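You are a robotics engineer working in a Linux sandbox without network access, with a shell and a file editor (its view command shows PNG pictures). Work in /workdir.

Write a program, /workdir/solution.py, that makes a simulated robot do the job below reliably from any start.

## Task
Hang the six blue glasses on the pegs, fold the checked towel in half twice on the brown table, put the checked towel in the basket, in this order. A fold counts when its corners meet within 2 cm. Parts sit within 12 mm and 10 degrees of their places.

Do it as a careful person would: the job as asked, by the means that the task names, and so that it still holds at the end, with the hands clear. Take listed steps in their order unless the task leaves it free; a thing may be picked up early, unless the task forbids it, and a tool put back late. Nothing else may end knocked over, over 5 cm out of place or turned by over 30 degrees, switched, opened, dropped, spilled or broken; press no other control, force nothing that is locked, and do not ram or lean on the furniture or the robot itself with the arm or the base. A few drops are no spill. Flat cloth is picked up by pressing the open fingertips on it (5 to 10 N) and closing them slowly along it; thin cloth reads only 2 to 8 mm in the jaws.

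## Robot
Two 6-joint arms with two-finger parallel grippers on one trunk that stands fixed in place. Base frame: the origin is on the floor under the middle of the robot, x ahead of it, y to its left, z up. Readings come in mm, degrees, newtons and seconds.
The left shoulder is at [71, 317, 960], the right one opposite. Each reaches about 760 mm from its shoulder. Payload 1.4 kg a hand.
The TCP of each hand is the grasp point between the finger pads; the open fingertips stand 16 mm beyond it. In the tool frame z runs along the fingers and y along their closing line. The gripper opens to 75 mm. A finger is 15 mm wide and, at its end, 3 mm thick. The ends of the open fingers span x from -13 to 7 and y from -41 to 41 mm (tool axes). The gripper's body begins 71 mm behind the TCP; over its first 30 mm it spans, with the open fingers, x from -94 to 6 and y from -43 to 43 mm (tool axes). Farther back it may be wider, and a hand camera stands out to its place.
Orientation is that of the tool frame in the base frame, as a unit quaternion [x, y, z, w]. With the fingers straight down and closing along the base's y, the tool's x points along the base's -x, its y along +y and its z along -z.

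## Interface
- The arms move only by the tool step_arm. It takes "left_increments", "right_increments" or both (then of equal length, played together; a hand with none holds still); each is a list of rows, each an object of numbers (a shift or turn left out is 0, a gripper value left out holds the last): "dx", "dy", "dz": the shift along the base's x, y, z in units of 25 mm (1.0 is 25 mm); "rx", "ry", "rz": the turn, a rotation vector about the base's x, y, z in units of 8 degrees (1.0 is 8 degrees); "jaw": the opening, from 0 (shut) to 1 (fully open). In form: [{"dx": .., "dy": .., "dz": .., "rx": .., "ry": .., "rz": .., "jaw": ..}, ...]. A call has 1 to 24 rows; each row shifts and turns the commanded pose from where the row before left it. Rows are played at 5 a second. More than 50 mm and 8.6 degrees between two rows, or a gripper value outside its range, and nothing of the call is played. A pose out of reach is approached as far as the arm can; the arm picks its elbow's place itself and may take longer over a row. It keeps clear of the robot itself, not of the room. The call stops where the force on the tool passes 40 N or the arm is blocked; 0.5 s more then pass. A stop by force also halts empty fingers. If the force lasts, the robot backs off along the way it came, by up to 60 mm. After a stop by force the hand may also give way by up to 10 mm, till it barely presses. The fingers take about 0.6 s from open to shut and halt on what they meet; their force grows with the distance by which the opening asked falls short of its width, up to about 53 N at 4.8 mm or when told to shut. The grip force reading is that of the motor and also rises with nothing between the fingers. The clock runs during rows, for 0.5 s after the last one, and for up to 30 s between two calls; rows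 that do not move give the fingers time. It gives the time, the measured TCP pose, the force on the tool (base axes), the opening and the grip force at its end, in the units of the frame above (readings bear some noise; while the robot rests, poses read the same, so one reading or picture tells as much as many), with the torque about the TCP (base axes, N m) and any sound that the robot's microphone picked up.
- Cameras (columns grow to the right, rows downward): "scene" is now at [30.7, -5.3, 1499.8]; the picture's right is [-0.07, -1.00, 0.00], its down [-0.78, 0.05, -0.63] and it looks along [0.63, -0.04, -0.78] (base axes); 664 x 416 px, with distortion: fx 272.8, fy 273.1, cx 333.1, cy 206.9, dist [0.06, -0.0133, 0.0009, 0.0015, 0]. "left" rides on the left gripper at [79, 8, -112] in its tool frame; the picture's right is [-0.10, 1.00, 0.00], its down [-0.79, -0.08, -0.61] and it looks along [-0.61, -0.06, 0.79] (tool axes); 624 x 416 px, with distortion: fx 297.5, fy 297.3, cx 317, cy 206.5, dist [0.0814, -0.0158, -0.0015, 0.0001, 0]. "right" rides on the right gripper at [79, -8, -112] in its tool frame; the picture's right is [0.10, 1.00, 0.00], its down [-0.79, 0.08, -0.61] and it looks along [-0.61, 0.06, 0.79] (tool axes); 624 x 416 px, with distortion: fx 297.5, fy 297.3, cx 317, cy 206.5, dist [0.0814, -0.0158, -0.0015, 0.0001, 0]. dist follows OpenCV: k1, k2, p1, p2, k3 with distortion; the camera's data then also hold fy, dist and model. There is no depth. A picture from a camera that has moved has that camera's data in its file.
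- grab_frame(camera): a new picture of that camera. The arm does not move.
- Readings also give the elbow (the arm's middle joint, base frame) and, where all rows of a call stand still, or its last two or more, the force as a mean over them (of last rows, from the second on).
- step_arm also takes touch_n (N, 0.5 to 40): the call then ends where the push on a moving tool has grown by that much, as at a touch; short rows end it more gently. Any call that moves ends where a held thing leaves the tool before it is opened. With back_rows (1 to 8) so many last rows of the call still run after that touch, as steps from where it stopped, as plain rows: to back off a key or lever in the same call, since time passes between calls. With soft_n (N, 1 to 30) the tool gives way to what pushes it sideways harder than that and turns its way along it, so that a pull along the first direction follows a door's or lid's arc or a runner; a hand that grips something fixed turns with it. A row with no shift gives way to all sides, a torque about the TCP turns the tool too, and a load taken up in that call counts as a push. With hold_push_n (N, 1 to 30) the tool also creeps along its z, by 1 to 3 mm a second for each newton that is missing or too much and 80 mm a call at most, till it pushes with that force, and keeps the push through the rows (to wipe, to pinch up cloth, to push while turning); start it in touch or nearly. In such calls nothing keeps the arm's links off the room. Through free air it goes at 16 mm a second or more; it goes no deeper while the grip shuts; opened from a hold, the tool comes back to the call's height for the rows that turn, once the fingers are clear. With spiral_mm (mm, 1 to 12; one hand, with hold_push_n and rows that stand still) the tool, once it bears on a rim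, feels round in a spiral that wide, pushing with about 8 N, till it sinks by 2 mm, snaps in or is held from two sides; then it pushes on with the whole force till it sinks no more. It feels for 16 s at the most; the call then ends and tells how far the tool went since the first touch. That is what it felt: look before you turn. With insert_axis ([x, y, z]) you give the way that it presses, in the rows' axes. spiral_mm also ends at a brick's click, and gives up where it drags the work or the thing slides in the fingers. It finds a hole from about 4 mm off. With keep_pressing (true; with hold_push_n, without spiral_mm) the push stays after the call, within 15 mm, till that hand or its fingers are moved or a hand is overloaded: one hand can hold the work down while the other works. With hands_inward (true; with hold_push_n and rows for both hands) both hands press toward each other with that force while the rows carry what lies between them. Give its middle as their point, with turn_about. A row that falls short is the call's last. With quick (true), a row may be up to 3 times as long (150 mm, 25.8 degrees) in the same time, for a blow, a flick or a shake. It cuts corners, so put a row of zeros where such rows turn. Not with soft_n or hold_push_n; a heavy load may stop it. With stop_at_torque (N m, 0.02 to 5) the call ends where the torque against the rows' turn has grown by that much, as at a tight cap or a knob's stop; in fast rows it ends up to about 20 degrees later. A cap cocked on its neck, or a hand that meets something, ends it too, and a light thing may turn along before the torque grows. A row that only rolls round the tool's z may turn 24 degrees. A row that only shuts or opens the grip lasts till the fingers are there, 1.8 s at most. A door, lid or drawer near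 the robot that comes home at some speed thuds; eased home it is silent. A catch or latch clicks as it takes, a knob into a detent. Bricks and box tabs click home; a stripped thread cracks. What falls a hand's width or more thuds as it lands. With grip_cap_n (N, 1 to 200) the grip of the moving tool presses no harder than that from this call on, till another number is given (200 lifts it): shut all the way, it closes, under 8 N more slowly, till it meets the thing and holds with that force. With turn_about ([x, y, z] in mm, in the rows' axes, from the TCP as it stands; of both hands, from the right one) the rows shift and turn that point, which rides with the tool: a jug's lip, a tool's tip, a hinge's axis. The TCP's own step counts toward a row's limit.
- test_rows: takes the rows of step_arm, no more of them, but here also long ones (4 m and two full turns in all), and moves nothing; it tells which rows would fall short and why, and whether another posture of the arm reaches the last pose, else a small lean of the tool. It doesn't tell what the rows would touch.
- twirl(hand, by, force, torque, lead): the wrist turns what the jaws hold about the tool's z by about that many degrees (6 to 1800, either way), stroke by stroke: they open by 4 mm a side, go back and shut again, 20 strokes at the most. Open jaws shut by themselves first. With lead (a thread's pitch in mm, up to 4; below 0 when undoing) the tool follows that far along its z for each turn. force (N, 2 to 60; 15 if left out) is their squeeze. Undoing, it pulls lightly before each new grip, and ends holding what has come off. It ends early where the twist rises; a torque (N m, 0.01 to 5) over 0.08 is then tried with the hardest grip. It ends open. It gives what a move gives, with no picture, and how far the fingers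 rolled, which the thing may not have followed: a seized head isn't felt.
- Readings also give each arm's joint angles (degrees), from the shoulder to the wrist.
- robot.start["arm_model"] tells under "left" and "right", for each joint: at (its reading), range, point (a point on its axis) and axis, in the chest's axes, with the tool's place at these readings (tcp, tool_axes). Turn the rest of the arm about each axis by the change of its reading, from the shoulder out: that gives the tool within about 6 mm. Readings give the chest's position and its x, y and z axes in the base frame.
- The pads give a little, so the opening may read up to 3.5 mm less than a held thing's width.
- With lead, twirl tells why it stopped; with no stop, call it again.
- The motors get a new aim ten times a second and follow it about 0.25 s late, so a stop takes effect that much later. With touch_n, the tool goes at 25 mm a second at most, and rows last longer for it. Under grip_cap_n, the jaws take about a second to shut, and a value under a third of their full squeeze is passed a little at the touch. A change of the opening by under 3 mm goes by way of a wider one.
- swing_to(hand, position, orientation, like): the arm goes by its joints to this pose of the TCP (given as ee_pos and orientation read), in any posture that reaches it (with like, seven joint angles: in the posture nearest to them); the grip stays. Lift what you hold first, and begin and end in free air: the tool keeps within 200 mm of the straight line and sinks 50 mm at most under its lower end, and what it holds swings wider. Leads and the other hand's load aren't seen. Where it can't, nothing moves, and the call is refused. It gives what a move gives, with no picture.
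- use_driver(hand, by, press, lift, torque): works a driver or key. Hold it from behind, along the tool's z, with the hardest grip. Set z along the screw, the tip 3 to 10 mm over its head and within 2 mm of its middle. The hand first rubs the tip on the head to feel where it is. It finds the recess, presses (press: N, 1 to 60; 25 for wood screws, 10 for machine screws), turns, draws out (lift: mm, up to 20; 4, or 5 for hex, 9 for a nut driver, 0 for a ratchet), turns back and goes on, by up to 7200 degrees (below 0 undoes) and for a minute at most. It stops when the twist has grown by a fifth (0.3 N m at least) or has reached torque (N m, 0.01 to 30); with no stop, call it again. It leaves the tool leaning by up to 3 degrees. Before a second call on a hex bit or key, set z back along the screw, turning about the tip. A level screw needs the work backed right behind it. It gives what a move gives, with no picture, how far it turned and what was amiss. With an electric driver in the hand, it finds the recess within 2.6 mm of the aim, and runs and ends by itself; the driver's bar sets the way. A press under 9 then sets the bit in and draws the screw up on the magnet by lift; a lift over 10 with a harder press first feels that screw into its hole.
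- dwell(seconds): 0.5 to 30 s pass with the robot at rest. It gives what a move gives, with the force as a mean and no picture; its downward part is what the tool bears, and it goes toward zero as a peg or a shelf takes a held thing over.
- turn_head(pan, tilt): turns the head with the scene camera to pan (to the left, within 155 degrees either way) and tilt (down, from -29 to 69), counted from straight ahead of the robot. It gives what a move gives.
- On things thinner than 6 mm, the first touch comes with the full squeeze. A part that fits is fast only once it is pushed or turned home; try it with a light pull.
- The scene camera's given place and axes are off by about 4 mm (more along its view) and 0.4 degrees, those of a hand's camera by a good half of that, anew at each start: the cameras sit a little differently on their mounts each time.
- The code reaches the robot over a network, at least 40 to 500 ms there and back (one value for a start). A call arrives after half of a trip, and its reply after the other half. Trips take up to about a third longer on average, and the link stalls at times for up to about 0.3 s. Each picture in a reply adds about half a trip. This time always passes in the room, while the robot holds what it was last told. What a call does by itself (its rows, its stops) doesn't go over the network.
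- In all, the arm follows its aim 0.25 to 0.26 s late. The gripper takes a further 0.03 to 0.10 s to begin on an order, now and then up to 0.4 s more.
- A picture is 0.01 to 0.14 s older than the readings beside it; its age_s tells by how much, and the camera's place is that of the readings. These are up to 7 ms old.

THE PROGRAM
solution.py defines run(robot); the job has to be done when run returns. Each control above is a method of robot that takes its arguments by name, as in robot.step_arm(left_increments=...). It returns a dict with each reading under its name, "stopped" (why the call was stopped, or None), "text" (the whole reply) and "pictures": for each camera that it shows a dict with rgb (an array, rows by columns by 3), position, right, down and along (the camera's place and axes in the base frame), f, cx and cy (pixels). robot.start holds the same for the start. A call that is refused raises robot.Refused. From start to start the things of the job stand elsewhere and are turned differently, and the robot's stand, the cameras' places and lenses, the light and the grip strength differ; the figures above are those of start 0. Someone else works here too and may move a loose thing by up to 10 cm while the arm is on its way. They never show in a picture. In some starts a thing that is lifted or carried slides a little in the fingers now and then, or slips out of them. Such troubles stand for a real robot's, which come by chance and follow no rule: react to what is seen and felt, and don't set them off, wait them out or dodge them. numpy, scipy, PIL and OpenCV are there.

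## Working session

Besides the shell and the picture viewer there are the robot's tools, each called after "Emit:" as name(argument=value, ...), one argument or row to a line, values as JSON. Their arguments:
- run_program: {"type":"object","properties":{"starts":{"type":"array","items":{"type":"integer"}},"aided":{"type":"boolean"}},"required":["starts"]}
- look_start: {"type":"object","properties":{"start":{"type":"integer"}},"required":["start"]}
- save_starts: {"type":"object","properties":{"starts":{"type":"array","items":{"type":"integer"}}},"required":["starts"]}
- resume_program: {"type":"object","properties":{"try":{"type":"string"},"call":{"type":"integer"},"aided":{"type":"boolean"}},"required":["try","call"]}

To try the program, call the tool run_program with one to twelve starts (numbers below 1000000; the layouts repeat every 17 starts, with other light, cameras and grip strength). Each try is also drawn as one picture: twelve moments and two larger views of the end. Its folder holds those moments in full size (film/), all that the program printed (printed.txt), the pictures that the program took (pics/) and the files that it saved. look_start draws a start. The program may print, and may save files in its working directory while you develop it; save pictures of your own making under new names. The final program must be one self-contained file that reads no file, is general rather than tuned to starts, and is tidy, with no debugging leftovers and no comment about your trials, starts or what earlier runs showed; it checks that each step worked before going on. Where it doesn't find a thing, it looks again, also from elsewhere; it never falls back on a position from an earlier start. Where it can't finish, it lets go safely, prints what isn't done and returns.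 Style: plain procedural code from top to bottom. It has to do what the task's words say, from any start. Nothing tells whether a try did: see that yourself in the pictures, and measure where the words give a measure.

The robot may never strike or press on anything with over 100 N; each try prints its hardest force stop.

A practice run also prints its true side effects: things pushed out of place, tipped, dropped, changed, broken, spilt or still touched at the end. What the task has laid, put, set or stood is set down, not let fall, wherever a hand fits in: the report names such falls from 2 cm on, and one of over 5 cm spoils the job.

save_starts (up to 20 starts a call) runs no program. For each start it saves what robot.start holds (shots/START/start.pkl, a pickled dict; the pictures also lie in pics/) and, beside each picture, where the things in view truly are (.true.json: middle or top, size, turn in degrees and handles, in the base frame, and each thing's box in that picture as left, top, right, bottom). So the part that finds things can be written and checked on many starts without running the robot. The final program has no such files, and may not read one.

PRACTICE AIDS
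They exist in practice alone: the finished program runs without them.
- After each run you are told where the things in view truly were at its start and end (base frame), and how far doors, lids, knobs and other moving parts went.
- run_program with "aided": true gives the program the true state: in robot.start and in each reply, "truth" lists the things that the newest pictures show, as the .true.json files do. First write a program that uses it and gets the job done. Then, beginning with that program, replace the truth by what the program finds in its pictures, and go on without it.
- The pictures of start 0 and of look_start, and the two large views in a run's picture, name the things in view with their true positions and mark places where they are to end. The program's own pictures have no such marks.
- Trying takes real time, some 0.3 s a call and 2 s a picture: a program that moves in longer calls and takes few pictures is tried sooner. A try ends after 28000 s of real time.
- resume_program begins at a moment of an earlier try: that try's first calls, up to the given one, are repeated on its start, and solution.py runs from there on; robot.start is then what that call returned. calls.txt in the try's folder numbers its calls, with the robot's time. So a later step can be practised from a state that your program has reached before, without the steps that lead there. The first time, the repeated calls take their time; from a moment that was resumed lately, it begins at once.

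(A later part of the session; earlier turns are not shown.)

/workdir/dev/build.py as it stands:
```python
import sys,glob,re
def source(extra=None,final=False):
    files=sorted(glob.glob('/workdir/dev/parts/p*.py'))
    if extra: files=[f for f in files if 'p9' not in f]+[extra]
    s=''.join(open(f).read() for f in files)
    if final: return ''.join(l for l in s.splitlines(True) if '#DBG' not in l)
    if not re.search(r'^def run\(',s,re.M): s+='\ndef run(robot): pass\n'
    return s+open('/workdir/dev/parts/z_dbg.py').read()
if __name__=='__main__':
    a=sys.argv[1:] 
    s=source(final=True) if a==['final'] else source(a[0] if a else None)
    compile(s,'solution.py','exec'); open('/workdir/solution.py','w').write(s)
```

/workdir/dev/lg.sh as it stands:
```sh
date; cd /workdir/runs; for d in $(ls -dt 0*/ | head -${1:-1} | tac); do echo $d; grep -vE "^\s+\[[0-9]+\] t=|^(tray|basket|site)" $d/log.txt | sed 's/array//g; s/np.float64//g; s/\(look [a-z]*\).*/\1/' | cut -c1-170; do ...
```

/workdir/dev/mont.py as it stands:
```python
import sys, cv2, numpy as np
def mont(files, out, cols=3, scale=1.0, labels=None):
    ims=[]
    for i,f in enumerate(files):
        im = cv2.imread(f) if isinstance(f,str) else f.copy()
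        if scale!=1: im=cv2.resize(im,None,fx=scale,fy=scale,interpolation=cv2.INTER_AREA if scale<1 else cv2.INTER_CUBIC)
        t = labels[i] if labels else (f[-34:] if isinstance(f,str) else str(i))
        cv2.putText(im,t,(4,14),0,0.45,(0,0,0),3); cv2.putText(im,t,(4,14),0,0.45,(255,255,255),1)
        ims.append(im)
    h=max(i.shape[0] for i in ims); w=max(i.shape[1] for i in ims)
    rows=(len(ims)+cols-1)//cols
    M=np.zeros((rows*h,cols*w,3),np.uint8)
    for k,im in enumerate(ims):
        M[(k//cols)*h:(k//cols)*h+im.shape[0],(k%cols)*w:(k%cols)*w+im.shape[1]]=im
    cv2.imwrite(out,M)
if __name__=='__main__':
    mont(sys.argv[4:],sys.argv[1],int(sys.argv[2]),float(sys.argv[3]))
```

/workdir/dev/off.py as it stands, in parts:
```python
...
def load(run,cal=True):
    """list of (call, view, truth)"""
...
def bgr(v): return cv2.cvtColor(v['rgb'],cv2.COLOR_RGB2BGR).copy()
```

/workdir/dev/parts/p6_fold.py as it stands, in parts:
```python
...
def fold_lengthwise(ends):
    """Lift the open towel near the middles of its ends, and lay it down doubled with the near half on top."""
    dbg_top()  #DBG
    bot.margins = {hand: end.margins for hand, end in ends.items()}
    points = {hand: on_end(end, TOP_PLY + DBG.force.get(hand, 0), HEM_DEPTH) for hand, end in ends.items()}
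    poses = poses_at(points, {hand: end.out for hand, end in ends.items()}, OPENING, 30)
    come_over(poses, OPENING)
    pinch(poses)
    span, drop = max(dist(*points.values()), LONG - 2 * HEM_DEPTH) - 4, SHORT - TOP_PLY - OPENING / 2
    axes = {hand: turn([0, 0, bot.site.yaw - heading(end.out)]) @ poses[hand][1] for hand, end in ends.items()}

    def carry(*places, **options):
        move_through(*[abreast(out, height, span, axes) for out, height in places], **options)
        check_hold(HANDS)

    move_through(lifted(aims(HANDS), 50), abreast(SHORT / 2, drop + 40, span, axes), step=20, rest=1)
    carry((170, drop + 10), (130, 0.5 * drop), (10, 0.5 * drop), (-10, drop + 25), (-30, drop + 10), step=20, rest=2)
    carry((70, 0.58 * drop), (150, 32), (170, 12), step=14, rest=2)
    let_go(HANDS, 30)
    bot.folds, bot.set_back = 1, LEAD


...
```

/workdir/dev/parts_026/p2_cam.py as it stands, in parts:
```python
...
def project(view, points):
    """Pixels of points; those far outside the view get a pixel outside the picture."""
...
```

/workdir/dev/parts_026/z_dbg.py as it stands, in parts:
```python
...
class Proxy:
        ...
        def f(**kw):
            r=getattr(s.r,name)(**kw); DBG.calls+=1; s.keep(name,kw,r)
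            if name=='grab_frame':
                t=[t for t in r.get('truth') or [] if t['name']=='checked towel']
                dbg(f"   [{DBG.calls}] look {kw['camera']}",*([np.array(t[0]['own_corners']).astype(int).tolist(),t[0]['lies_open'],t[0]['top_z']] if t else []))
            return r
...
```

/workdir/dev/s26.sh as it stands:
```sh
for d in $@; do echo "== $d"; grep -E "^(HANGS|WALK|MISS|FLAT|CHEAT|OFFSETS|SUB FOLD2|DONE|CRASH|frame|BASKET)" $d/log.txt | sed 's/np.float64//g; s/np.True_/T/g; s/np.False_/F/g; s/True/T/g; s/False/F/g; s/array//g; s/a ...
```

```bash
cd /workdir/dev; bash lg.sh | grep -v "look \|DRAG"; cat > last.py <<'EOF'
import cv2,glob,numpy as np,sys,os
d=max(glob.glob('/workdir/runs/0*/'),key=os.path.getmtime); n=int(sys.argv[1])
fs=sorted(glob.glob(d+'pics/*.png'))[-n:]; print([f[-14:] for f in fs])
im=[cv2.resize(cv2.imread(f),(520,346)) for f in fs]; im+=[im[0]*0]*(-len(im)%3)
cv2.imwrite('/workdir/dev/m1.png',np.vstack([np.hstack(im[i:i+3]) for i in range(0,len(im),3)]))
EOF
python3 last.py 6
```

```text
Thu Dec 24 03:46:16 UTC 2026
034_start162/
PINCH {'left': 2.3, 'right': 2.0}
ENDS {'left': (2.6), 'right': (5.4)} {'left': [[-4, 11], [2, 4]], 'right': [[3, 0], [6, 16]]}
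strip left stripes [ 1.4 -0. ] breadth 131.4
strip right stripes [-2.6 15.1] breadth 136.84
SUB strip [[6, 16, 14], [9, 381, 3], [3, 0, 1], [3, 375, 4]] spread 381 top 765.0
az 40.25
SUB before [[12, 367, 14], [2, 4, 3], [10, 383, 1], [-4, 11, 4]] spread 381 top 765.0
PINCH {'left': 1.7}
SUB scooped [[8, 362, 14], [19, 19, 28], [10, 383, 1], [-1, 11, 6]] spread 374 top 778.0
tips [23. 23. 25.]
ENDS {'right': (28.0)} {'right': [[38, -7], [6, 36]]}
SUB pulled [[6, 36, 12], [7, 385, 37], [38, -7, 1], [-12, 357, 3]] spread 392 top 787.0
SUB down [[-2, 26, 3], [18, 16, 17], [38, -6, 1], [-65, 242, 1]] spread 265 top 783.0
tips [16. 15. 15.]
SUB opened [[1, 28, 9], [18, 8, 19], [38, -6, 1], [-65, 242, 1]] spread 265 top 782.0
SUB swept [[1, 28, 9], [16, 0, 9], [38, -6, 1], [-65, 242, 1]] spread 265 top 782.0
SUB FOLD2 [[1, 28, 9], [16, 0, 9], [38, -6, 1], [-65, 242, 1]] spread 265 top 782.0
ENDS {'right': (16.2)} {'right': [[24, 5], [5, 16], [-1, 47]]}
PADLOOK moved [ 16.1 -16.5] margins [49.6 58.9] ear 16.24
SUB pad [[-1, 47, 9], [5, 16, 9], [24, 5, 1], [2, 268, 1]] spread 265 top 782.0
END real 231.73
['/284_scene.png', 's/292_left.png', '/295_right.png', '/299_scene.png', 's/302_left.png', '/308_right.png']
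```

View /workdir/dev/m1.png

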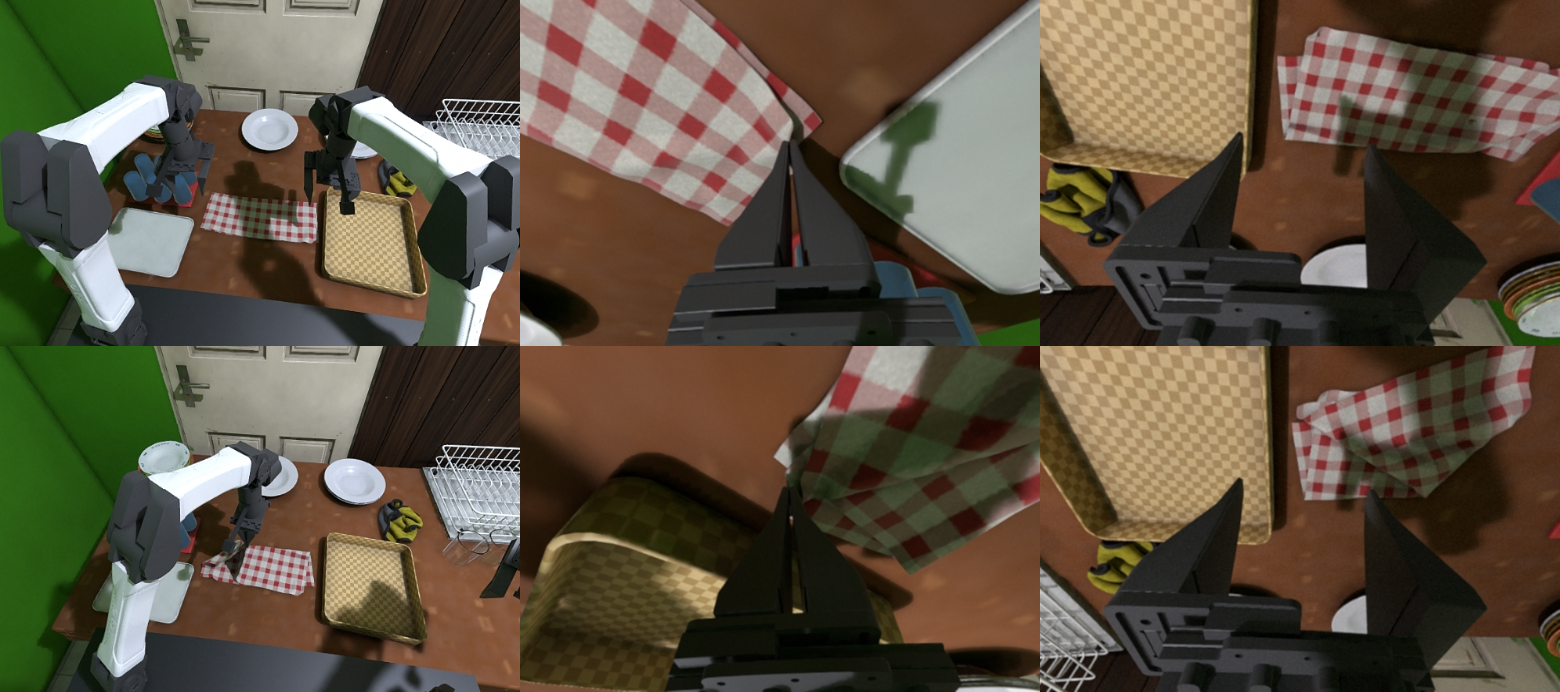

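```bash
cd /workdir/dev; sed -i 's/TOP_PLY + DBG.force.get(hand, 0)/TOP_PLY/' parts/p6_fold.py; cat t_w.py | head -30; cd ../runs; for s in 149 154; do echo == $s; grep -E "^(SCORE|chosen|lift:|HANGS|LENGTH|WALK|NEXT|MISS|frame|FLAT|VARIANT|MARK)|look scene" 026_start$s/log.txt | sed 's/array//g; s/np.float64//g; s/np.True_/T/g; s/np.False_/F/g; s/True/T/g; s/False/F/g; s/\(look scene\).*/S/; s/ rel .*open/ open/' | awk '/MARK/{f=1} f' | cut -c1-170 | awk '/\] S$/{printf "%s", $1; next}{print}' | head -48; done
```

```text
import sys
from off import *
# t_w.py cols zoom run:calls -> crops round the true corners nearest to the camera
ims=[];labs=[]; cols=int(sys.argv[1]); half=int(sys.argv[2])
for a in sys.argv[3:]:
    run,c=a.split(':'); want=set()
    for x in c.split(','):
        lo,hi=(x.split('-')*2)[:2] if '-' in x else (x,x); want|=set(range(int(lo),int(hi)+1))
    for v in load(run):
        if v['call'] in want and v['name']!='scene':
            t=v['truth'].get('checked towel'); C=np.array(t['own_corners']); d=np.linalg.norm(C-v['place'],axis=1); near=C[d<d.min()+60]
            m=project(v,near.mean(0)); m=np.clip(m+(0,half*0.45),half,(624-half,416-half)).astype(int); k=390/(2*half)
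            im=cv2.resize(bgr(v)[m[1]-half:m[1]+half,m[0]-half:m[0]+half],(390,390),interpolation=cv2.INTER_CUBIC)
            for i,c in enumerate(C):
                p=((project(v,c)-m+half)*k).astype(int); cv2.circle(im,tuple(p.tolist()),3,(255,255,0)); cv2.putText(im,f'{i}:{c[2]-750:.0f}',tuple((p+4).tolist()),0,.4,(255,0,0))
            ims.append(im); labs.append(f"{run[9:]} {v['call']} {v['name']}")
mont(ims,'m1.png',cols,1,labs)
== 149
MARK glasses call 139
[140][141]SCORE state0 t 261.0 xy 233 xyz 234 open 0.21 top 824.0
lift: span 185 swing -2.68 twists [11. -9.] kept 1 lean 0
chosen {'left': (([524.2,  69.1]), T, F), 'right': (([ 533.3, -123.8]), F, F)}
HANGS span 301.49 {'left': (3, 20), 'right': (2, 46)}
[158]LENGTH 256.47
[162]WALK 0 span 301.49 hem 284.75 held {'left': T, 'right': F} {'left': (([399.8, 110.2]), T), 'right': (([ 458.4, -168.5]), F)}
NEXT {'left': (2.9811017527388826), 'right': (-0.11993068780882188)}
lift: span 188.06 swing 80.33 twists [87. 87.] kept 0 lean 0
[166]lift: span 188.21 swing 80.17 twists [85. 89.] kept 0.5 lean 0
HANGS span 188.21 {'left': (3, 21), 'right': (0, 24)}
[178]LENGTH 319.0
[183]WALK 1 span 188.21 hem 265.21 held {'left': T, 'right': T} {'left': (([371.3, 143.2]), T), 'right': (([ 359.5, -121.8]), T)}
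NEXT {'left': (2.4714211358869442), 'right': (2.9820455297229955)}
lift: span 263.4 swing -78.92 twists [-90. -89.] kept 0.5 lean 0
[187]lift: span 258.72 swing -77.48 twists [-90. -86.] kept 0.5 lean 0
MISS an arm fell short of its pose
[195]SCORE state0 t 384.0 xy 349 xyz 349 open 0.78 top 788.0
lift: span 271.2 swing -82.02 twists [-90. -50.] kept 1 lean 0
chosen {'left': (([379.6, -97.2]), T, T), 'right': (([ 665.4, -137.8]), T, T)}
HANGS span 325.91 {'left': (1, 14), 'right': (0, 74)}
[210]LENGTH 174.97
[214]WALK 0 span 325.91 hem 318.95 held {'left': T, 'right': T} {'left': (([347.4,  98.4]), T), 'right': (([ 389.4, -217.8]), T)}
NEXT {'left': 3.0196528639347795, 'right': 2.9049549676253745}
lift: span 161.64 swing 50.57 twists [ 6. 75.] kept 1 lean 14
[218]lift: span 157.48 swing 52.34 twists [ 7. 85.] kept 1 lean 14
HANGS span 186.6 {'left': (1, 9), 'right': (2, 35)}
[231]LENGTH 333.0
[236]WALK 1 span 186.6 hem 266.05 held {'left': T, 'right': F} {'left': (([359.4, 128. ]), T), 'right': (([ 360.9, -138.1]), T)}
NEXT {'left': 2.4911776727089983, 'right': (0.980984944902352)}
lift: span 265.44 swing 88.46 twists [81. 90.] kept 0 lean 0
[240]lift: span 263.59 swing 89.22 twists [80. 90.] kept 0 lean 0
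HANGS span 270.96 {'left': (1, 12), 'right': (0, 32)}
[252]LENGTH 265.0
[256]WALK 2 span 270.96 hem 170.88 held {'left': T, 'right': T} {'left': (([409.3,   4.4]), F), 'right': (([ 387.8, -165.2]), T)}
NEXT {'left': (1.5304921305554606), 'right': 2.942939389373497}
lift: span 197.19 swing -85.19 twists [-90. -90.] kept 0.5 lean 0
[260]lift: span 197.23 swing -65.24 twists [-90. -83.] kept 0.5 lean 0
MISS an arm fell short of its pose
[268]SCORE state0 t 553.5 xy 374 xyz 374 open 0.56 top 788.0
lift: span 241.3 swing 13.47 twists [-32. -47.] kept 1 lean 0
chosen {'left': (([666.8,  49.9]), T, T), 'right': (([ 580.5, -216.4]), T, T)}
HANGS span 277.29 {'left': (1, 25), 'right': (0, 20)}
[281]LENGTH 249.0
[285]WALK 0 span 277.29 hem 338.04 held {'left': T, 'right': T} {'left': (([444.3, 173.9]), F), 'right': (([ 412.1, -162.6]), F)}
NEXT {'left': (1.8987388704450532), 'right': (1.9190219068945185)}
lift: span 154.2 swing -66.72 twists [-90. -78.] kept 0.5 lean 28
[289]lift: span 153.96 swing -65.3 twists [-90. -90.] kept 0.5 lean 28
== 154
MARK glasses call 139
[140][141]SCORE state0 t 240.9 xy 233 xyz 234 open 0.21 top 824.0
lift: span 185 swing -1.64 twists [26. -3.] kept 1 lean 0
chosen {'left': (([427.5, 225.1]), T, F), 'right': (([433.4,  36.2]), F, F)}
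HANGS span 298.38 {'left': (3, 13), 'right': (1, 28)}
[157]LENGTH 244.03
[161]WALK 0 span 298.38 hem 108.97 held {'left': T, 'right': F} {'left': (([323.2, 148.4]), T), 'right': (([370.,  50.]), F)}
NEXT {'left': (2.9836588896600285), 'right': (0.09362228689285701)}
lift: span 213.99 swing 64.56 twists [90. 87.] kept 1 lean 14
[165]lift: span 210.54 swing 63.09 twists [90. 90.] kept 1 lean 14
HANGS span 218.58 {'left': (3, 18), 'right': (0, 30)}
[178]LENGTH 333.0
[183]WALK 1 span 218.58 hem 252.51 held {'left': T, 'right': T} {'left': (([328.4, 161.6]), T), 'right': (([334. , -90.9]), F)}
NEXT {'left': (2.479325606571129), 'right': (2.0204689735681853)}
lift: span 276.05 swing 66.67 twists [90. 80.] kept 1 lean 0
[187]lift: span 284.89 swing 68.9 twists [90. 86.] kept 1 lean 0
HANGS span 284.89 {'left': (3, 11), 'right': (2, 20)}
[199]LENGTH 238.75
[203]WALK 2 span 284.89 hem 301.09 held {'left': T, 'right': T} {'left': (([362.8, 218.2]), T), 'right': (([328.4, -81. ]), F)}
NEXT {'left': (2.4175097507575654), 'right': (2.0309347680807943)}
lift: span 167.92 swing 73.61 twists [90. 90.] kept 1 lean 14
[207]lift: span 158.37 swing 73.34 twists [90. 90.] kept 1 lean 28
HANGS span 192.17 {'left': (3, 14), 'right': (0, 29)}
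[221]LENGTH 241.0
[225]WALK 3 span 192.17 hem 201.2 held {'left': T, 'right': F} {'left': (([349. , 136.9]), T), 'right': (([293.6, -56.5]), T)}
NEXT {'left': (2.4916166036455385), 'right': (1.082304457447976)}
lift: span 175.12 swing 66.85 twists [90. 55.] kept 1 lean 14
[229]lift: span 196.08 swing 67.73 twists [90. 79.] kept 1 lean 14
HANGS span 284.5 {'left': (3, 11), 'right': (2, 14)}
[245]LENGTH 150.0
[249]WALK 4 span 284.5 hem 258.42 held {'left': T, 'right': T} {'left': (([452.3, 202.8]), T), 'right': (([349.1, -34.1]), F)}
VARIANT final sweep 0
[253]SCORE state0 t 488.0 xy 268 xyz 268 open 0.24 top 802.0
frame 305.78 146.66 area 0.26 filled 0.59 -25.2
MISS the towel does not lie as it should
[257]SCORE state0 t 499.8 xy 268 xyz 268 open 0.24 top 802.0
lift: span 252.76 swing 7.27 twists [49. 25.] kept 1 lean 0
chosen {'left': (([480.5, 197.2]), T, F), 'right': (([448.7, -63.5]), T, F)}
HANGS span 291.55 {'left': (3, 32), 'right': (2, 10)}
[270]LENGTH 150.0
[274]WALK 0 span 291.55 hem 316.65 held {'left': T, 'right': T} {'left': (([447.9, 211.7]), T), 'right': (([383.3, -98.3]), T)}
NEXT {'left': (2.884112361138349), 'right': (2.9955208740399595)}
VARIANT final sweep 0
[278]SCORE state0 t 546.8 xy 340 xyz 340 open 0.23 top 797.0
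frame 337.76 128.83 area 0.26 filled 0.61 0.97
MISS the towel does not lie as it should
[282]SCORE state0 t 558.5 xy 340 xyz 340 open 0.23 top 797.0
lift: span 282.66 swing 11.65 twists [-35. -23.] kept 1 lean 0
```

```bash
cd /workdir/dev; cat > t_s.py <<'EOF'
import sys
from off import *
# t_s.py cols run[:lo-hi] ... -> crops of the scene pictures after the glasses
ims=[];labs=[]; cols=int(sys.argv[1])
for a in sys.argv[2:]:
    run,_,c=a.partition(':'); lo,hi=map(int,c.split('-')) if c else (141,9999)
    for v in load(run):
        if v['name']=='scene' and lo<=v['call']<=hi:
            m=project(v,np.array([440,20,790.])).astype(int); im=bgr(v).copy()
            t=v['truth'].get('checked towel')
            im=cv2.resize(im[max(m[1]-75,0):m[1]+75,m[0]-100:m[0]+100],(300,225),interpolation=cv2.INTER_CUBIC)
            if t:
                for i,c in enumerate(t['own_corners']):
                    p=((project(v,np.array(c,float))-m+(100,75))*1.5).astype(int); cv2.putText(im,str(i),tuple((p+(-4,4)).tolist()),0,.45,(255,255,0),1)
            ims.append(im); labs.append(f"{run[9:]} {v['call']}")
mont(ims,'m1.png',cols,1,labs)
EOF
python3 t_s.py 6 026_start154:141-360
```

```text
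(no output)
```

View /workdir/dev/m1.png

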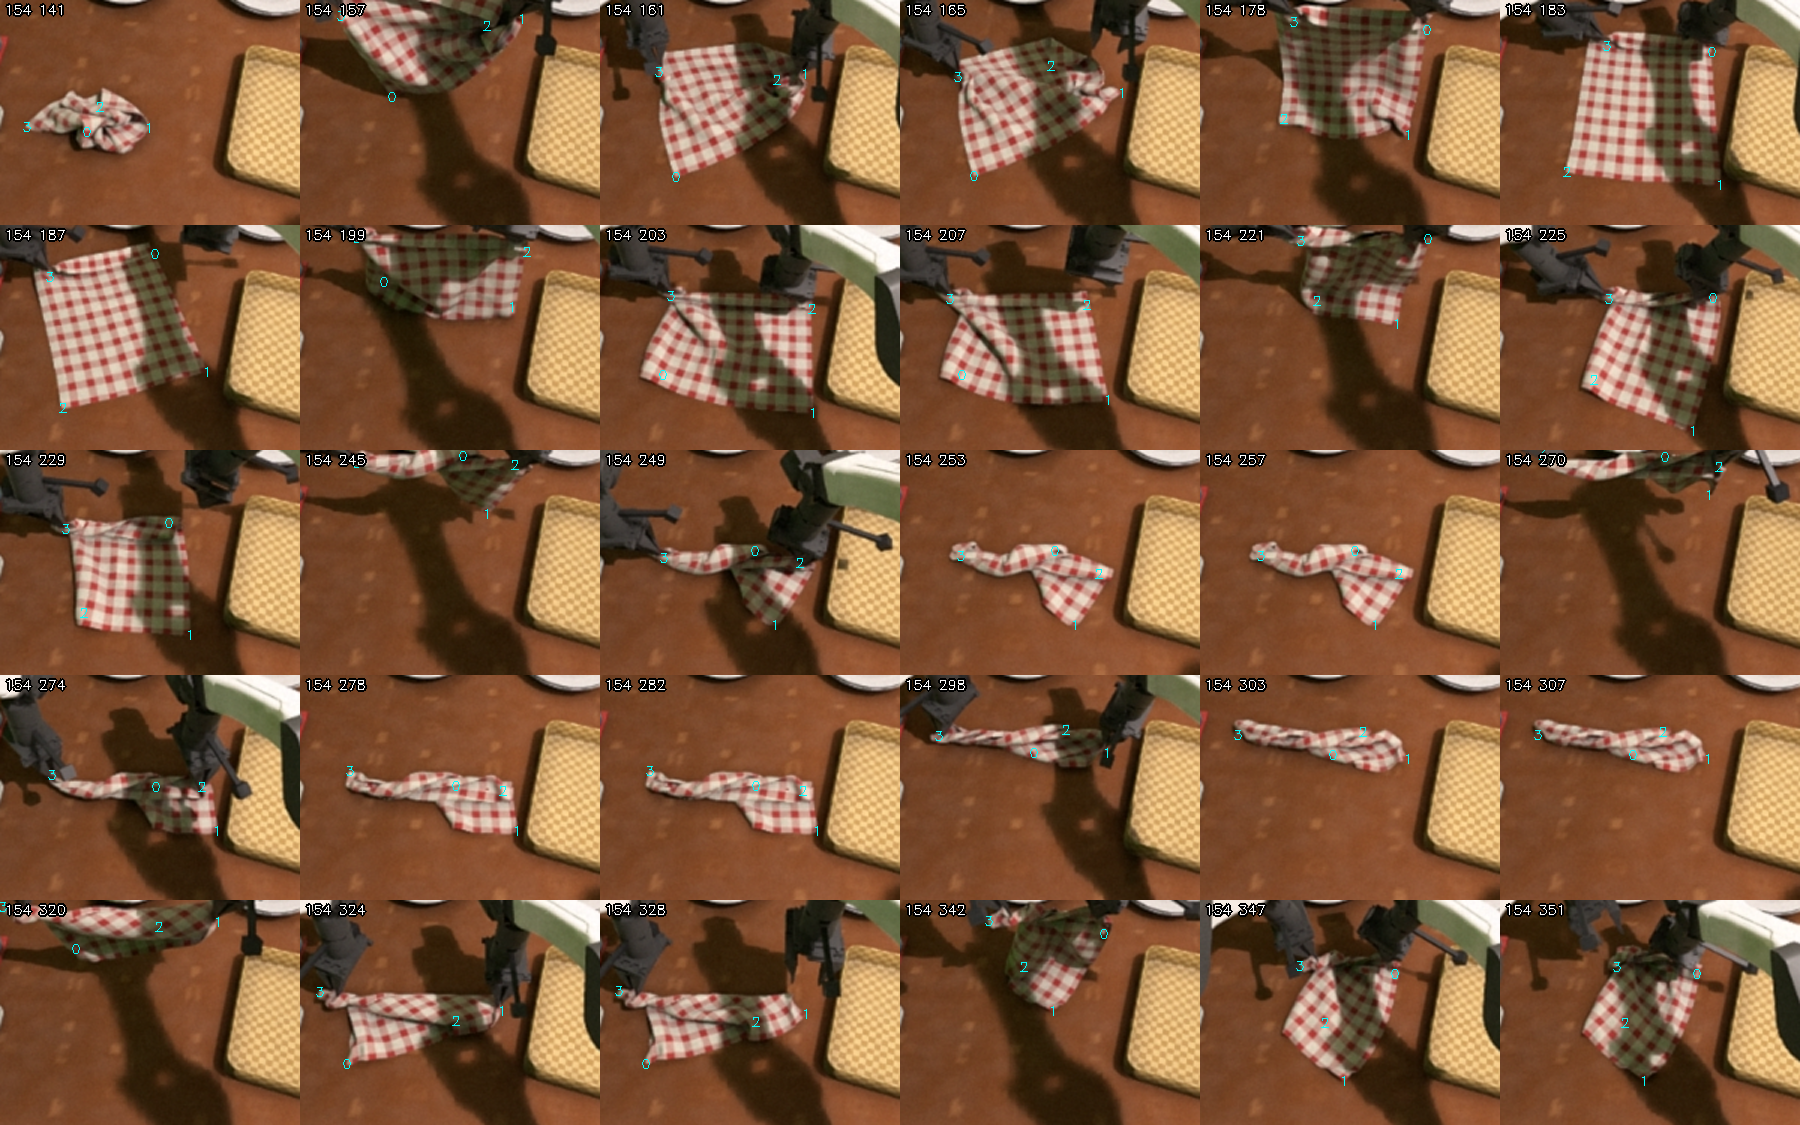

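```bash
cd /workdir/runs; grep -h -B3 "^MISS an arm fell short" 026_start*/log.txt | sed 's/array//g; s/held\[[^]]*\]//g; s/F\[[^]]*\]//g' | cut -c1-420 | grep -v "^--" | grep -v "^MISS" | grep "reach" | head -12; grep -h "^MISS" 026_start*/log.txt | cut -c1-70 | sort | uniq -c | sort -rn; cd ../dev; python3 t_s.py 8 026_start149:141-290 026_start151:141-330 026_start152:141-260 >/dev/null; python3 -c "
import cv2; im=cv2.imread('m1.png'); print(im.shape); cv2.imwrite('m1.png',cv2.resize(im,None,fx=0.75,fy=0.75,interpolation=cv2.INTER_AREA))"
```

```text
   [189] t=373.2 real=878  left hand out of reach, approached as far as the arm can: row 10 (row 10: the arm would meet the other arm; short by 19.0 mm and 3.0 degrees) l:[365.  -82.3 828.9] off[10.9  7.  -4.6] rot[0.5 0.4 1.9]   w44.2/0.1
   [262] t=543.2 real=1402  left hand out of reach, approached as far as the arm can: row 9 (row 9: the arm would meet the other arm; short by 4.0 mm and 0.0 degrees) l:[ 364.4 -128.4  835.3] off[-2.2 -1.4  1.9] rot[-0.2  0.1 -0.3]   w44.5/0.0
   [238] t=460.4 real=1221  right hand out of reach, approached as far as the arm can: row 14 (row 14: the arm would meet the other arm; short by 10.0 mm and 2.0 degrees) r:[335.6  83.9 832.2] off[ 6.5 -5.8 -1.2] rot[-0.1  0.2  2.9]   w43.9/0.0
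   [169] t=316.6 real=773  right hand out of reach, approached as far as the arm can: row 8 (row 8: the arm would meet the other arm; short by 30.0 mm and 3.0 degrees) r:[341.4 103.3 839.8] off[ 22.7 -15.8   6.4] rot[ 1.  -0.4 -3.4]   w44.1/0.1
     17 MISS the towel does not lie as it should
      9 MISS the towel does not lie flat
      9 MISS a glass is missing
      6 MISS an edge of the towel is not to be seen
      4 MISS an arm fell short of its pose
      3 MISS true spread
      3 MISS there is no room for the hand
      3 MISS the towel is not in the fingers
      3 MISS the glass is not in the fingers
      3 MISS the basket is not to be seen
      3 MISS the arms would touch each other
      1 MISS the towel is not to be seen
      1 MISS the plies lie too far from where they should
      1 MISS the next corner is out of reach
      1 MISS the fingers met something beside the glass
      1 MISS stopped in row 4 (right hand): the held thing left the tool; the 
      1 MISS stopped in row 4 (left hand): the held thing left the tool; the c
      1 MISS stopped in row 16 (left hand): the held thing left the tool; the 
      1 MISS a corner of the lower ply is tucked in
(1800, 2400, 3)
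```

View /workdir/dev/m1.png

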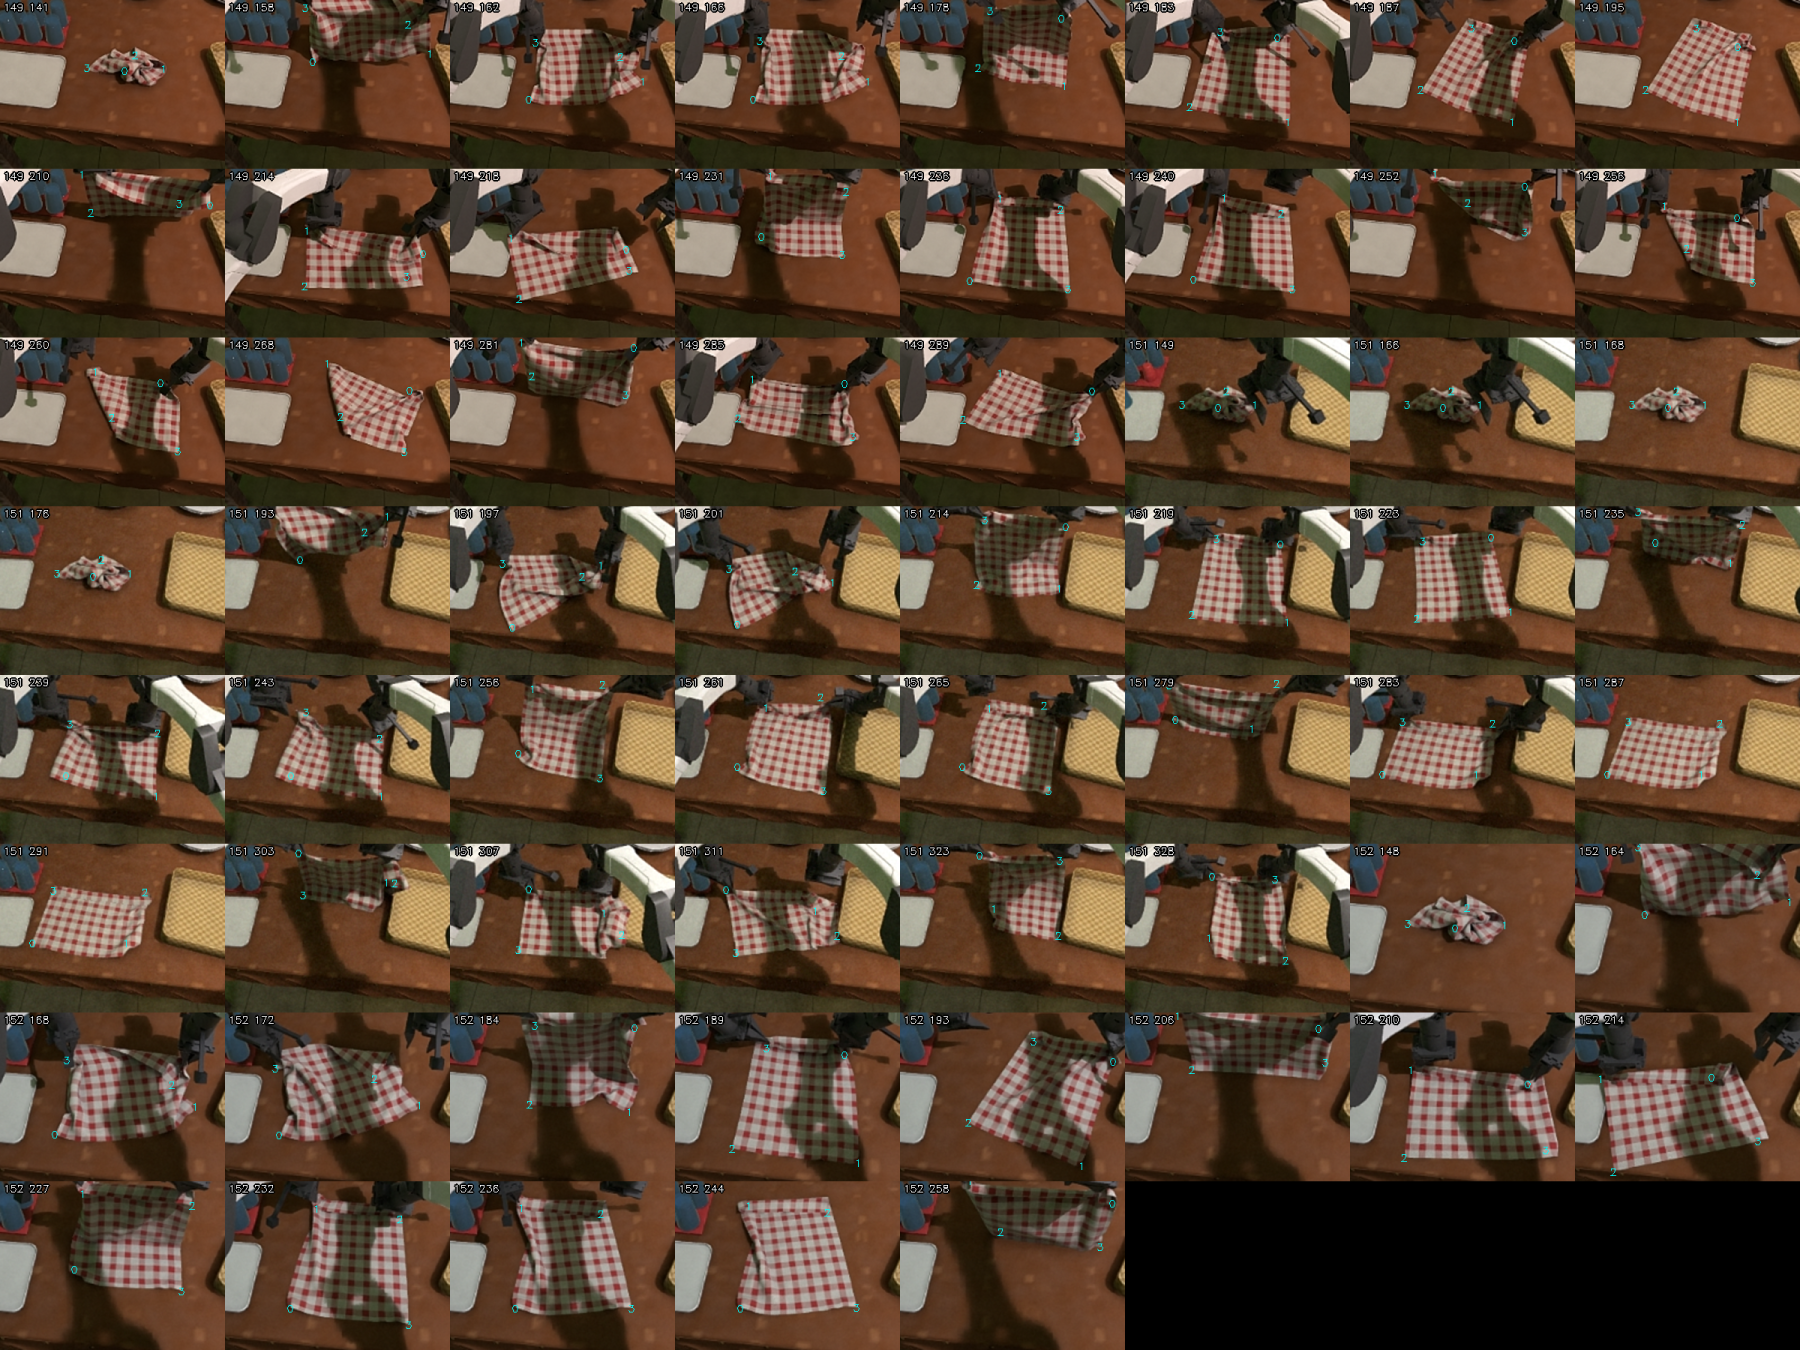

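```bash
cd /workdir/runs; for d in 026_start*; do grep -E "^(ENDS|FLAT|frame|MISS|HANGS|SCORE state1)|look (left|right)" $d/log.txt | sed 's/array//g; s/np.float64//g' | awk -v d=${d:9} '/look/{c=$1} /^ENDS/{e=$0} /^FLAT/{print d, c, $0, e} /^frame/{print d, $0} /^MISS the towel does/{print d, "    X"}' | cut -c1-150; done | sed "s/'left'/L/g; s/'right'/R/g" | head -120
```

```text
149 frame 329.82 127.09 area 0.21 filled 0.51 10.27
149     X
149 frame 336.19 130.69 area 0.22 filled 0.52 9.41
149     X
149 frame 348.69 121.12 area 0.22 filled 0.55 13.52
149     X
150 frame 374.01 238.63 area 0.78 filled 0.91 -2.82
150     X
150 frame 385.38 248.97 area 0.89 filled 0.96 0.52
150 [239] FLAT 0 373.45 [] ENDS {L: (3.4), R: (5.4)} {L: [[15, 3]], R: [[14, 1]]}
150 frame 390.0 157.5 area 0.53 filled 0.89 -0.0
150 frame 190.54 145.7 area 0.25 filled 0.94 -5.14
151 frame 357.0 261.0 area 0.74 filled 0.82 -0.0
151     X
151 frame 375.32 257.09 area 0.81 filled 0.86 -0.31
151 [357] FLAT 0 369.47 [L] ENDS {L: (9.1), R: (1.3)} {L: [[7, 15]], R: [[12, -4]]}
151 [370] FLAT 1 373.27 [L] ENDS {L: (10.3), R: (1.4)} {L: [[16, 11]], R: [[10, -5]]}
151 [386] FLAT 2 372.59 [L] ENDS {L: (11.4), R: (0.5)} {L: [[20, 10]], R: [[10, -3]]}
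151     X
151 frame 376.24 260.72 area 0.89 filled 0.94 1.71
151 [413] FLAT 0 368.98 [R] ENDS {L: (2.8), R: (14.5)} {L: [[6, 3]], R: [[5, 19]]}
151 [427] FLAT 1 373.97 [] ENDS {L: (3.0), R: (6.4)} {L: [[6, 4]], R: [[3, 11]]}
151 frame 384.06 157.19 area 0.52 filled 0.88 -0.25
151 frame 252.54 150.06 area 0.29 filled 0.78 8.49
151     X
152 frame 350.95 248.04 area 0.71 filled 0.84 -0.81
152     X
152 frame 371.03 253.43 area 0.8 filled 0.88 2.2
152 [421] FLAT 0 371.69 [] ENDS {L: (3.1), R: (5.3)} {L: [[-5, 4]], R: [[-7, 10]]}
152 frame 373.82 144.16 area 0.45 filled 0.87 0.49
154 frame 305.78 146.66 area 0.26 filled 0.59 -25.2
154     X
154 frame 337.76 128.83 area 0.26 filled 0.61 0.97
154     X
154 frame 372.0 111.0 area 0.26 filled 0.64 -0.0
154     X
154 frame 206.69 202.97 area 0.22 filled 0.55 70.11
154     X
155 frame 352.5 288.0 area 0.83 filled 0.84 -0.0
155 frame 369.98 244.58 area 0.78 filled 0.89 1.58
155     X
155 frame 377.09 243.94 area 0.85 filled 0.96 1.48
155 [301] FLAT 0 373.65 [R] ENDS {L: (2.8), R: (12.9)} {L: [[4, 4]], R: [[19, 11]]}
155 [316] FLAT 1 376.93 [R] ENDS {L: (1.5), R: (12.0)} {L: [[5, 2]], R: [[20, 12]]}
155 [332] FLAT 2 377.86 [R] ENDS {L: (1.3), R: (12.9)} {L: [[6, 2]], R: [[20, 13]]}
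155     X
155 frame 382.5 258.0 area 0.88 filled 0.92 -0.0
155 [361] FLAT 0 371.64 [] ENDS {L: (4.5), R: (2.9)} {L: [[10, 0]], R: [[11, -4]]}
155 frame 378.65 161.8 area 0.54 filled 0.91 1.37
155 frame 198.0 141.0 area 0.25 filled 0.94 0.0
155 frame 319.91 153.47 area 0.27 filled 0.58 1.55
155     X
156 frame 377.45 282.19 area 0.9 filled 0.87 -2.49
156 [221] FLAT 0 375.99 [L] ENDS {L: (11.3), R: (2.3)} {L: [[13, 4]], R: [[7, -3]]}
156 [236] FLAT 1 377.44 [L] ENDS {L: (12.4), R: (3.9)} {L: [[18, 8]], R: [[7, -2]]}
156 [252] FLAT 2 368.95 [L] ENDS {L: (12.2), R: (3.2)} {L: [[19, 2]], R: [[8, -3]]}
156     X
156 frame 381.19 255.49 area 0.88 filled 0.93 5.59
156 [279] FLAT 0 379.16 [L] ENDS {L: (12.0), R: (1.4)} {L: [[22, 18]], R: [[4, 0]]}
156 [295] FLAT 1 382.95 [] ENDS {L: (1.2), R: (1.8)} {L: [[10, 4]], R: [[2, 2]]}
156 frame 382.15 156.59 area 0.53 filled 0.92 2.46
156 frame 192.06 144.98 area 0.25 filled 0.94 7.39
156 frame 375.17 264.32 area 0.87 filled 0.91 -0.8
156 [489] FLAT 0 375.05 [R] ENDS {L: (3.0), R: (9.5)} {L: [[10, 4]], R: [[12, -4]]}
156 frame 384.91 259.28 area 0.92 filled 0.96 2.22
156 [529] FLAT 0 378.22 [] ENDS {L: (0.3), R: (3.4)} {L: [[7, 4]], R: [[7, -2]]}
156 frame 377.52 140.49 area 0.46 filled 0.89 2.8
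157 frame 371.96 265.23 area 0.83 filled 0.87 -2.16
157 frame 377.39 254.52 area 0.89 filled 0.96 -0.75
157 [235] FLAT 0 378.68 [L] ENDS {L: (11.0), R: (1.7)} {L: [[23, 7]], R: [[14, -1]]}
157 [251] FLAT 1 378.1 [L] ENDS {L: (9.4), R: (1.7)} {L: [[24, 4]], R: [[14, 2]]}
157 [266] FLAT 2 376.41 [L] ENDS {L: (7.9), R: (2.1)} {L: [[21, 3]], R: [[14, 0]]}
157     X
157 frame 379.66 255.87 area 0.89 filled 0.94 -2.49
157 [291] FLAT 0 377.56 [] ENDS {L: (0.4), R: (2.2)} {L: [[13, -1]], R: [[16, 0]]}
157 frame 374.0 160.82 area 0.54 filled 0.93 -1.01
157 frame 198.0 145.5 area 0.26 filled 0.93 -0.0
157 frame 230.39 178.11 area 0.25 filled 0.63 -20.75
157     X
158 frame 377.39 201.75 area 0.68 filled 0.92 7.35
158     X
158 frame 382.5 256.5 area 0.91 filled 0.96 -0.0
158 [218] FLAT 0 374.67 [] ENDS {L: (0.8), R: (0.8)} {L: [[4, -2]], R: [[6, -2]]}
158 frame 380.49 165.24 area 0.56 filled 0.92 0.76
158 frame 382.98 287.5 area 1.02 filled 0.96 4.4
158 [298] FLAT 0 375.15 [L] ENDS {L: (10.3), R: (1.0)} {L: [[11, 5]], R: [[6, -1]]}
158 [313] FLAT 1 375.84 [L] ENDS {L: (10.7), R: (0.8)} {L: [[15, 8]], R: [[6, 0]]}
158 [328] FLAT 2 376.05 [L] ENDS {L: (10.8), R: (1.0)} {L: [[15, 9]], R: [[6, -1]]}
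158     X
158 frame 380.97 259.84 area 0.91 filled 0.95 2.49
158 [356] FLAT 0 374.45 [] ENDS {L: (0.6), R: (1.1)} {L: [[4, -4]], R: [[4, 2]]}
158 frame 378.69 166.56 area 0.57 filled 0.93 1.52
158 frame 385.39 251.37 area 0.9 filled 0.96 1.17
158 [407] FLAT 0 376.01 [L] ENDS {L: (10.0), R: (0.8)} {L: [[14, 6]], R: [[5, 1]]}
158 [422] FLAT 1 376.89 [L] ENDS {L: (10.9), R: (0.6)} {L: [[15, 9]], R: [[5, 1]]}
158 [438] FLAT 2 376.16 [L] ENDS {L: (11.0), R: (0.8)} {L: [[15, 8]], R: [[3, 0]]}
158     X
158 frame 382.35 256.97 area 0.92 filled 0.97 1.33
158 [467] FLAT 0 373.28 [R] ENDS {L: (1.4), R: (8.9)} {L: [[4, -3]], R: [[12, 7]]}
158 [482] FLAT 1 372.94 [R] ENDS {L: (0.6), R: (11.9)} {L: [[4, -3]], R: [[18, 10]]}
158 [497] FLAT 2 372.11 [R] ENDS {L: (1.0), R: (11.7)} {L: [[4, -4]], R: [[19, 10]]}
158     X
158 frame 382.82 249.98 area 0.88 filled 0.95 -0.74
158 [526] FLAT 0 373.29 [L] ENDS {L: (9.3), R: (0.4)} {L: [[14, 7]], R: [[5, -2]]}
158 [541] FLAT 1 374.93 [L] ENDS {L: (10.4), R: (0.4)} {L: [[15, 8]], R: [[4, 0]]}
158 [556] FLAT 2 374.79 [L] ENDS {L: (10.3), R: (0.8)} {L: [[15, 8]], R: [[4, -1]]}
158     X
158 frame 383.91 257.49 area 0.92 filled 0.96 1.22
158 [581] FLAT 0 375.2 [R] ENDS {L: (0.9), R: (10.0)} {L: [[5, -4]], R: [[17, 13]]}
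158 [597] FLAT 1 373.0 [R] ENDS {L: (0.4), R: (11.8)} {L: [[4, -5]], R: [[18, 11]]}
158 [611] FLAT 2 372.61 [R] ENDS {L: (0.9), R: (11.9)} {L: [[3, -3]], R: [[19, 11]]}
158     X
161 frame 379.73 263.07 area 0.85 filled 0.88 -0.44
161 [255] FLAT 0 377.33 [] ENDS {L: (2.7), R: (3.4)} {L: [[7, 2]], R: [[12, 0]]}
161 frame 379.5 157.5 area 0.52 filled 0.91 -0.0
161 frame 199.99 149.51 area 0.27 filled 0.94 0.6
161 frame 381.1 257.39 area 0.83 filled 0.87 1.12
161 [418] FLAT 0 371.71 [] ENDS {L: (2.0), R: (4.0)} {L: [[10, 0]], R: [[14, 0]]}
161 frame 375.54 163.64 area 0.54 filled 0.9 1.28
162 frame 369.0 259.5 area 0.84 filled 0.91 -0.0
```

```bash
cd /workdir/dev; python3 t_w.py 4 70 026_start158:297,327,467,581 026_start157:234 026_start155:301 026_start156:220 026_start151:413
```

```text
(no output)
```

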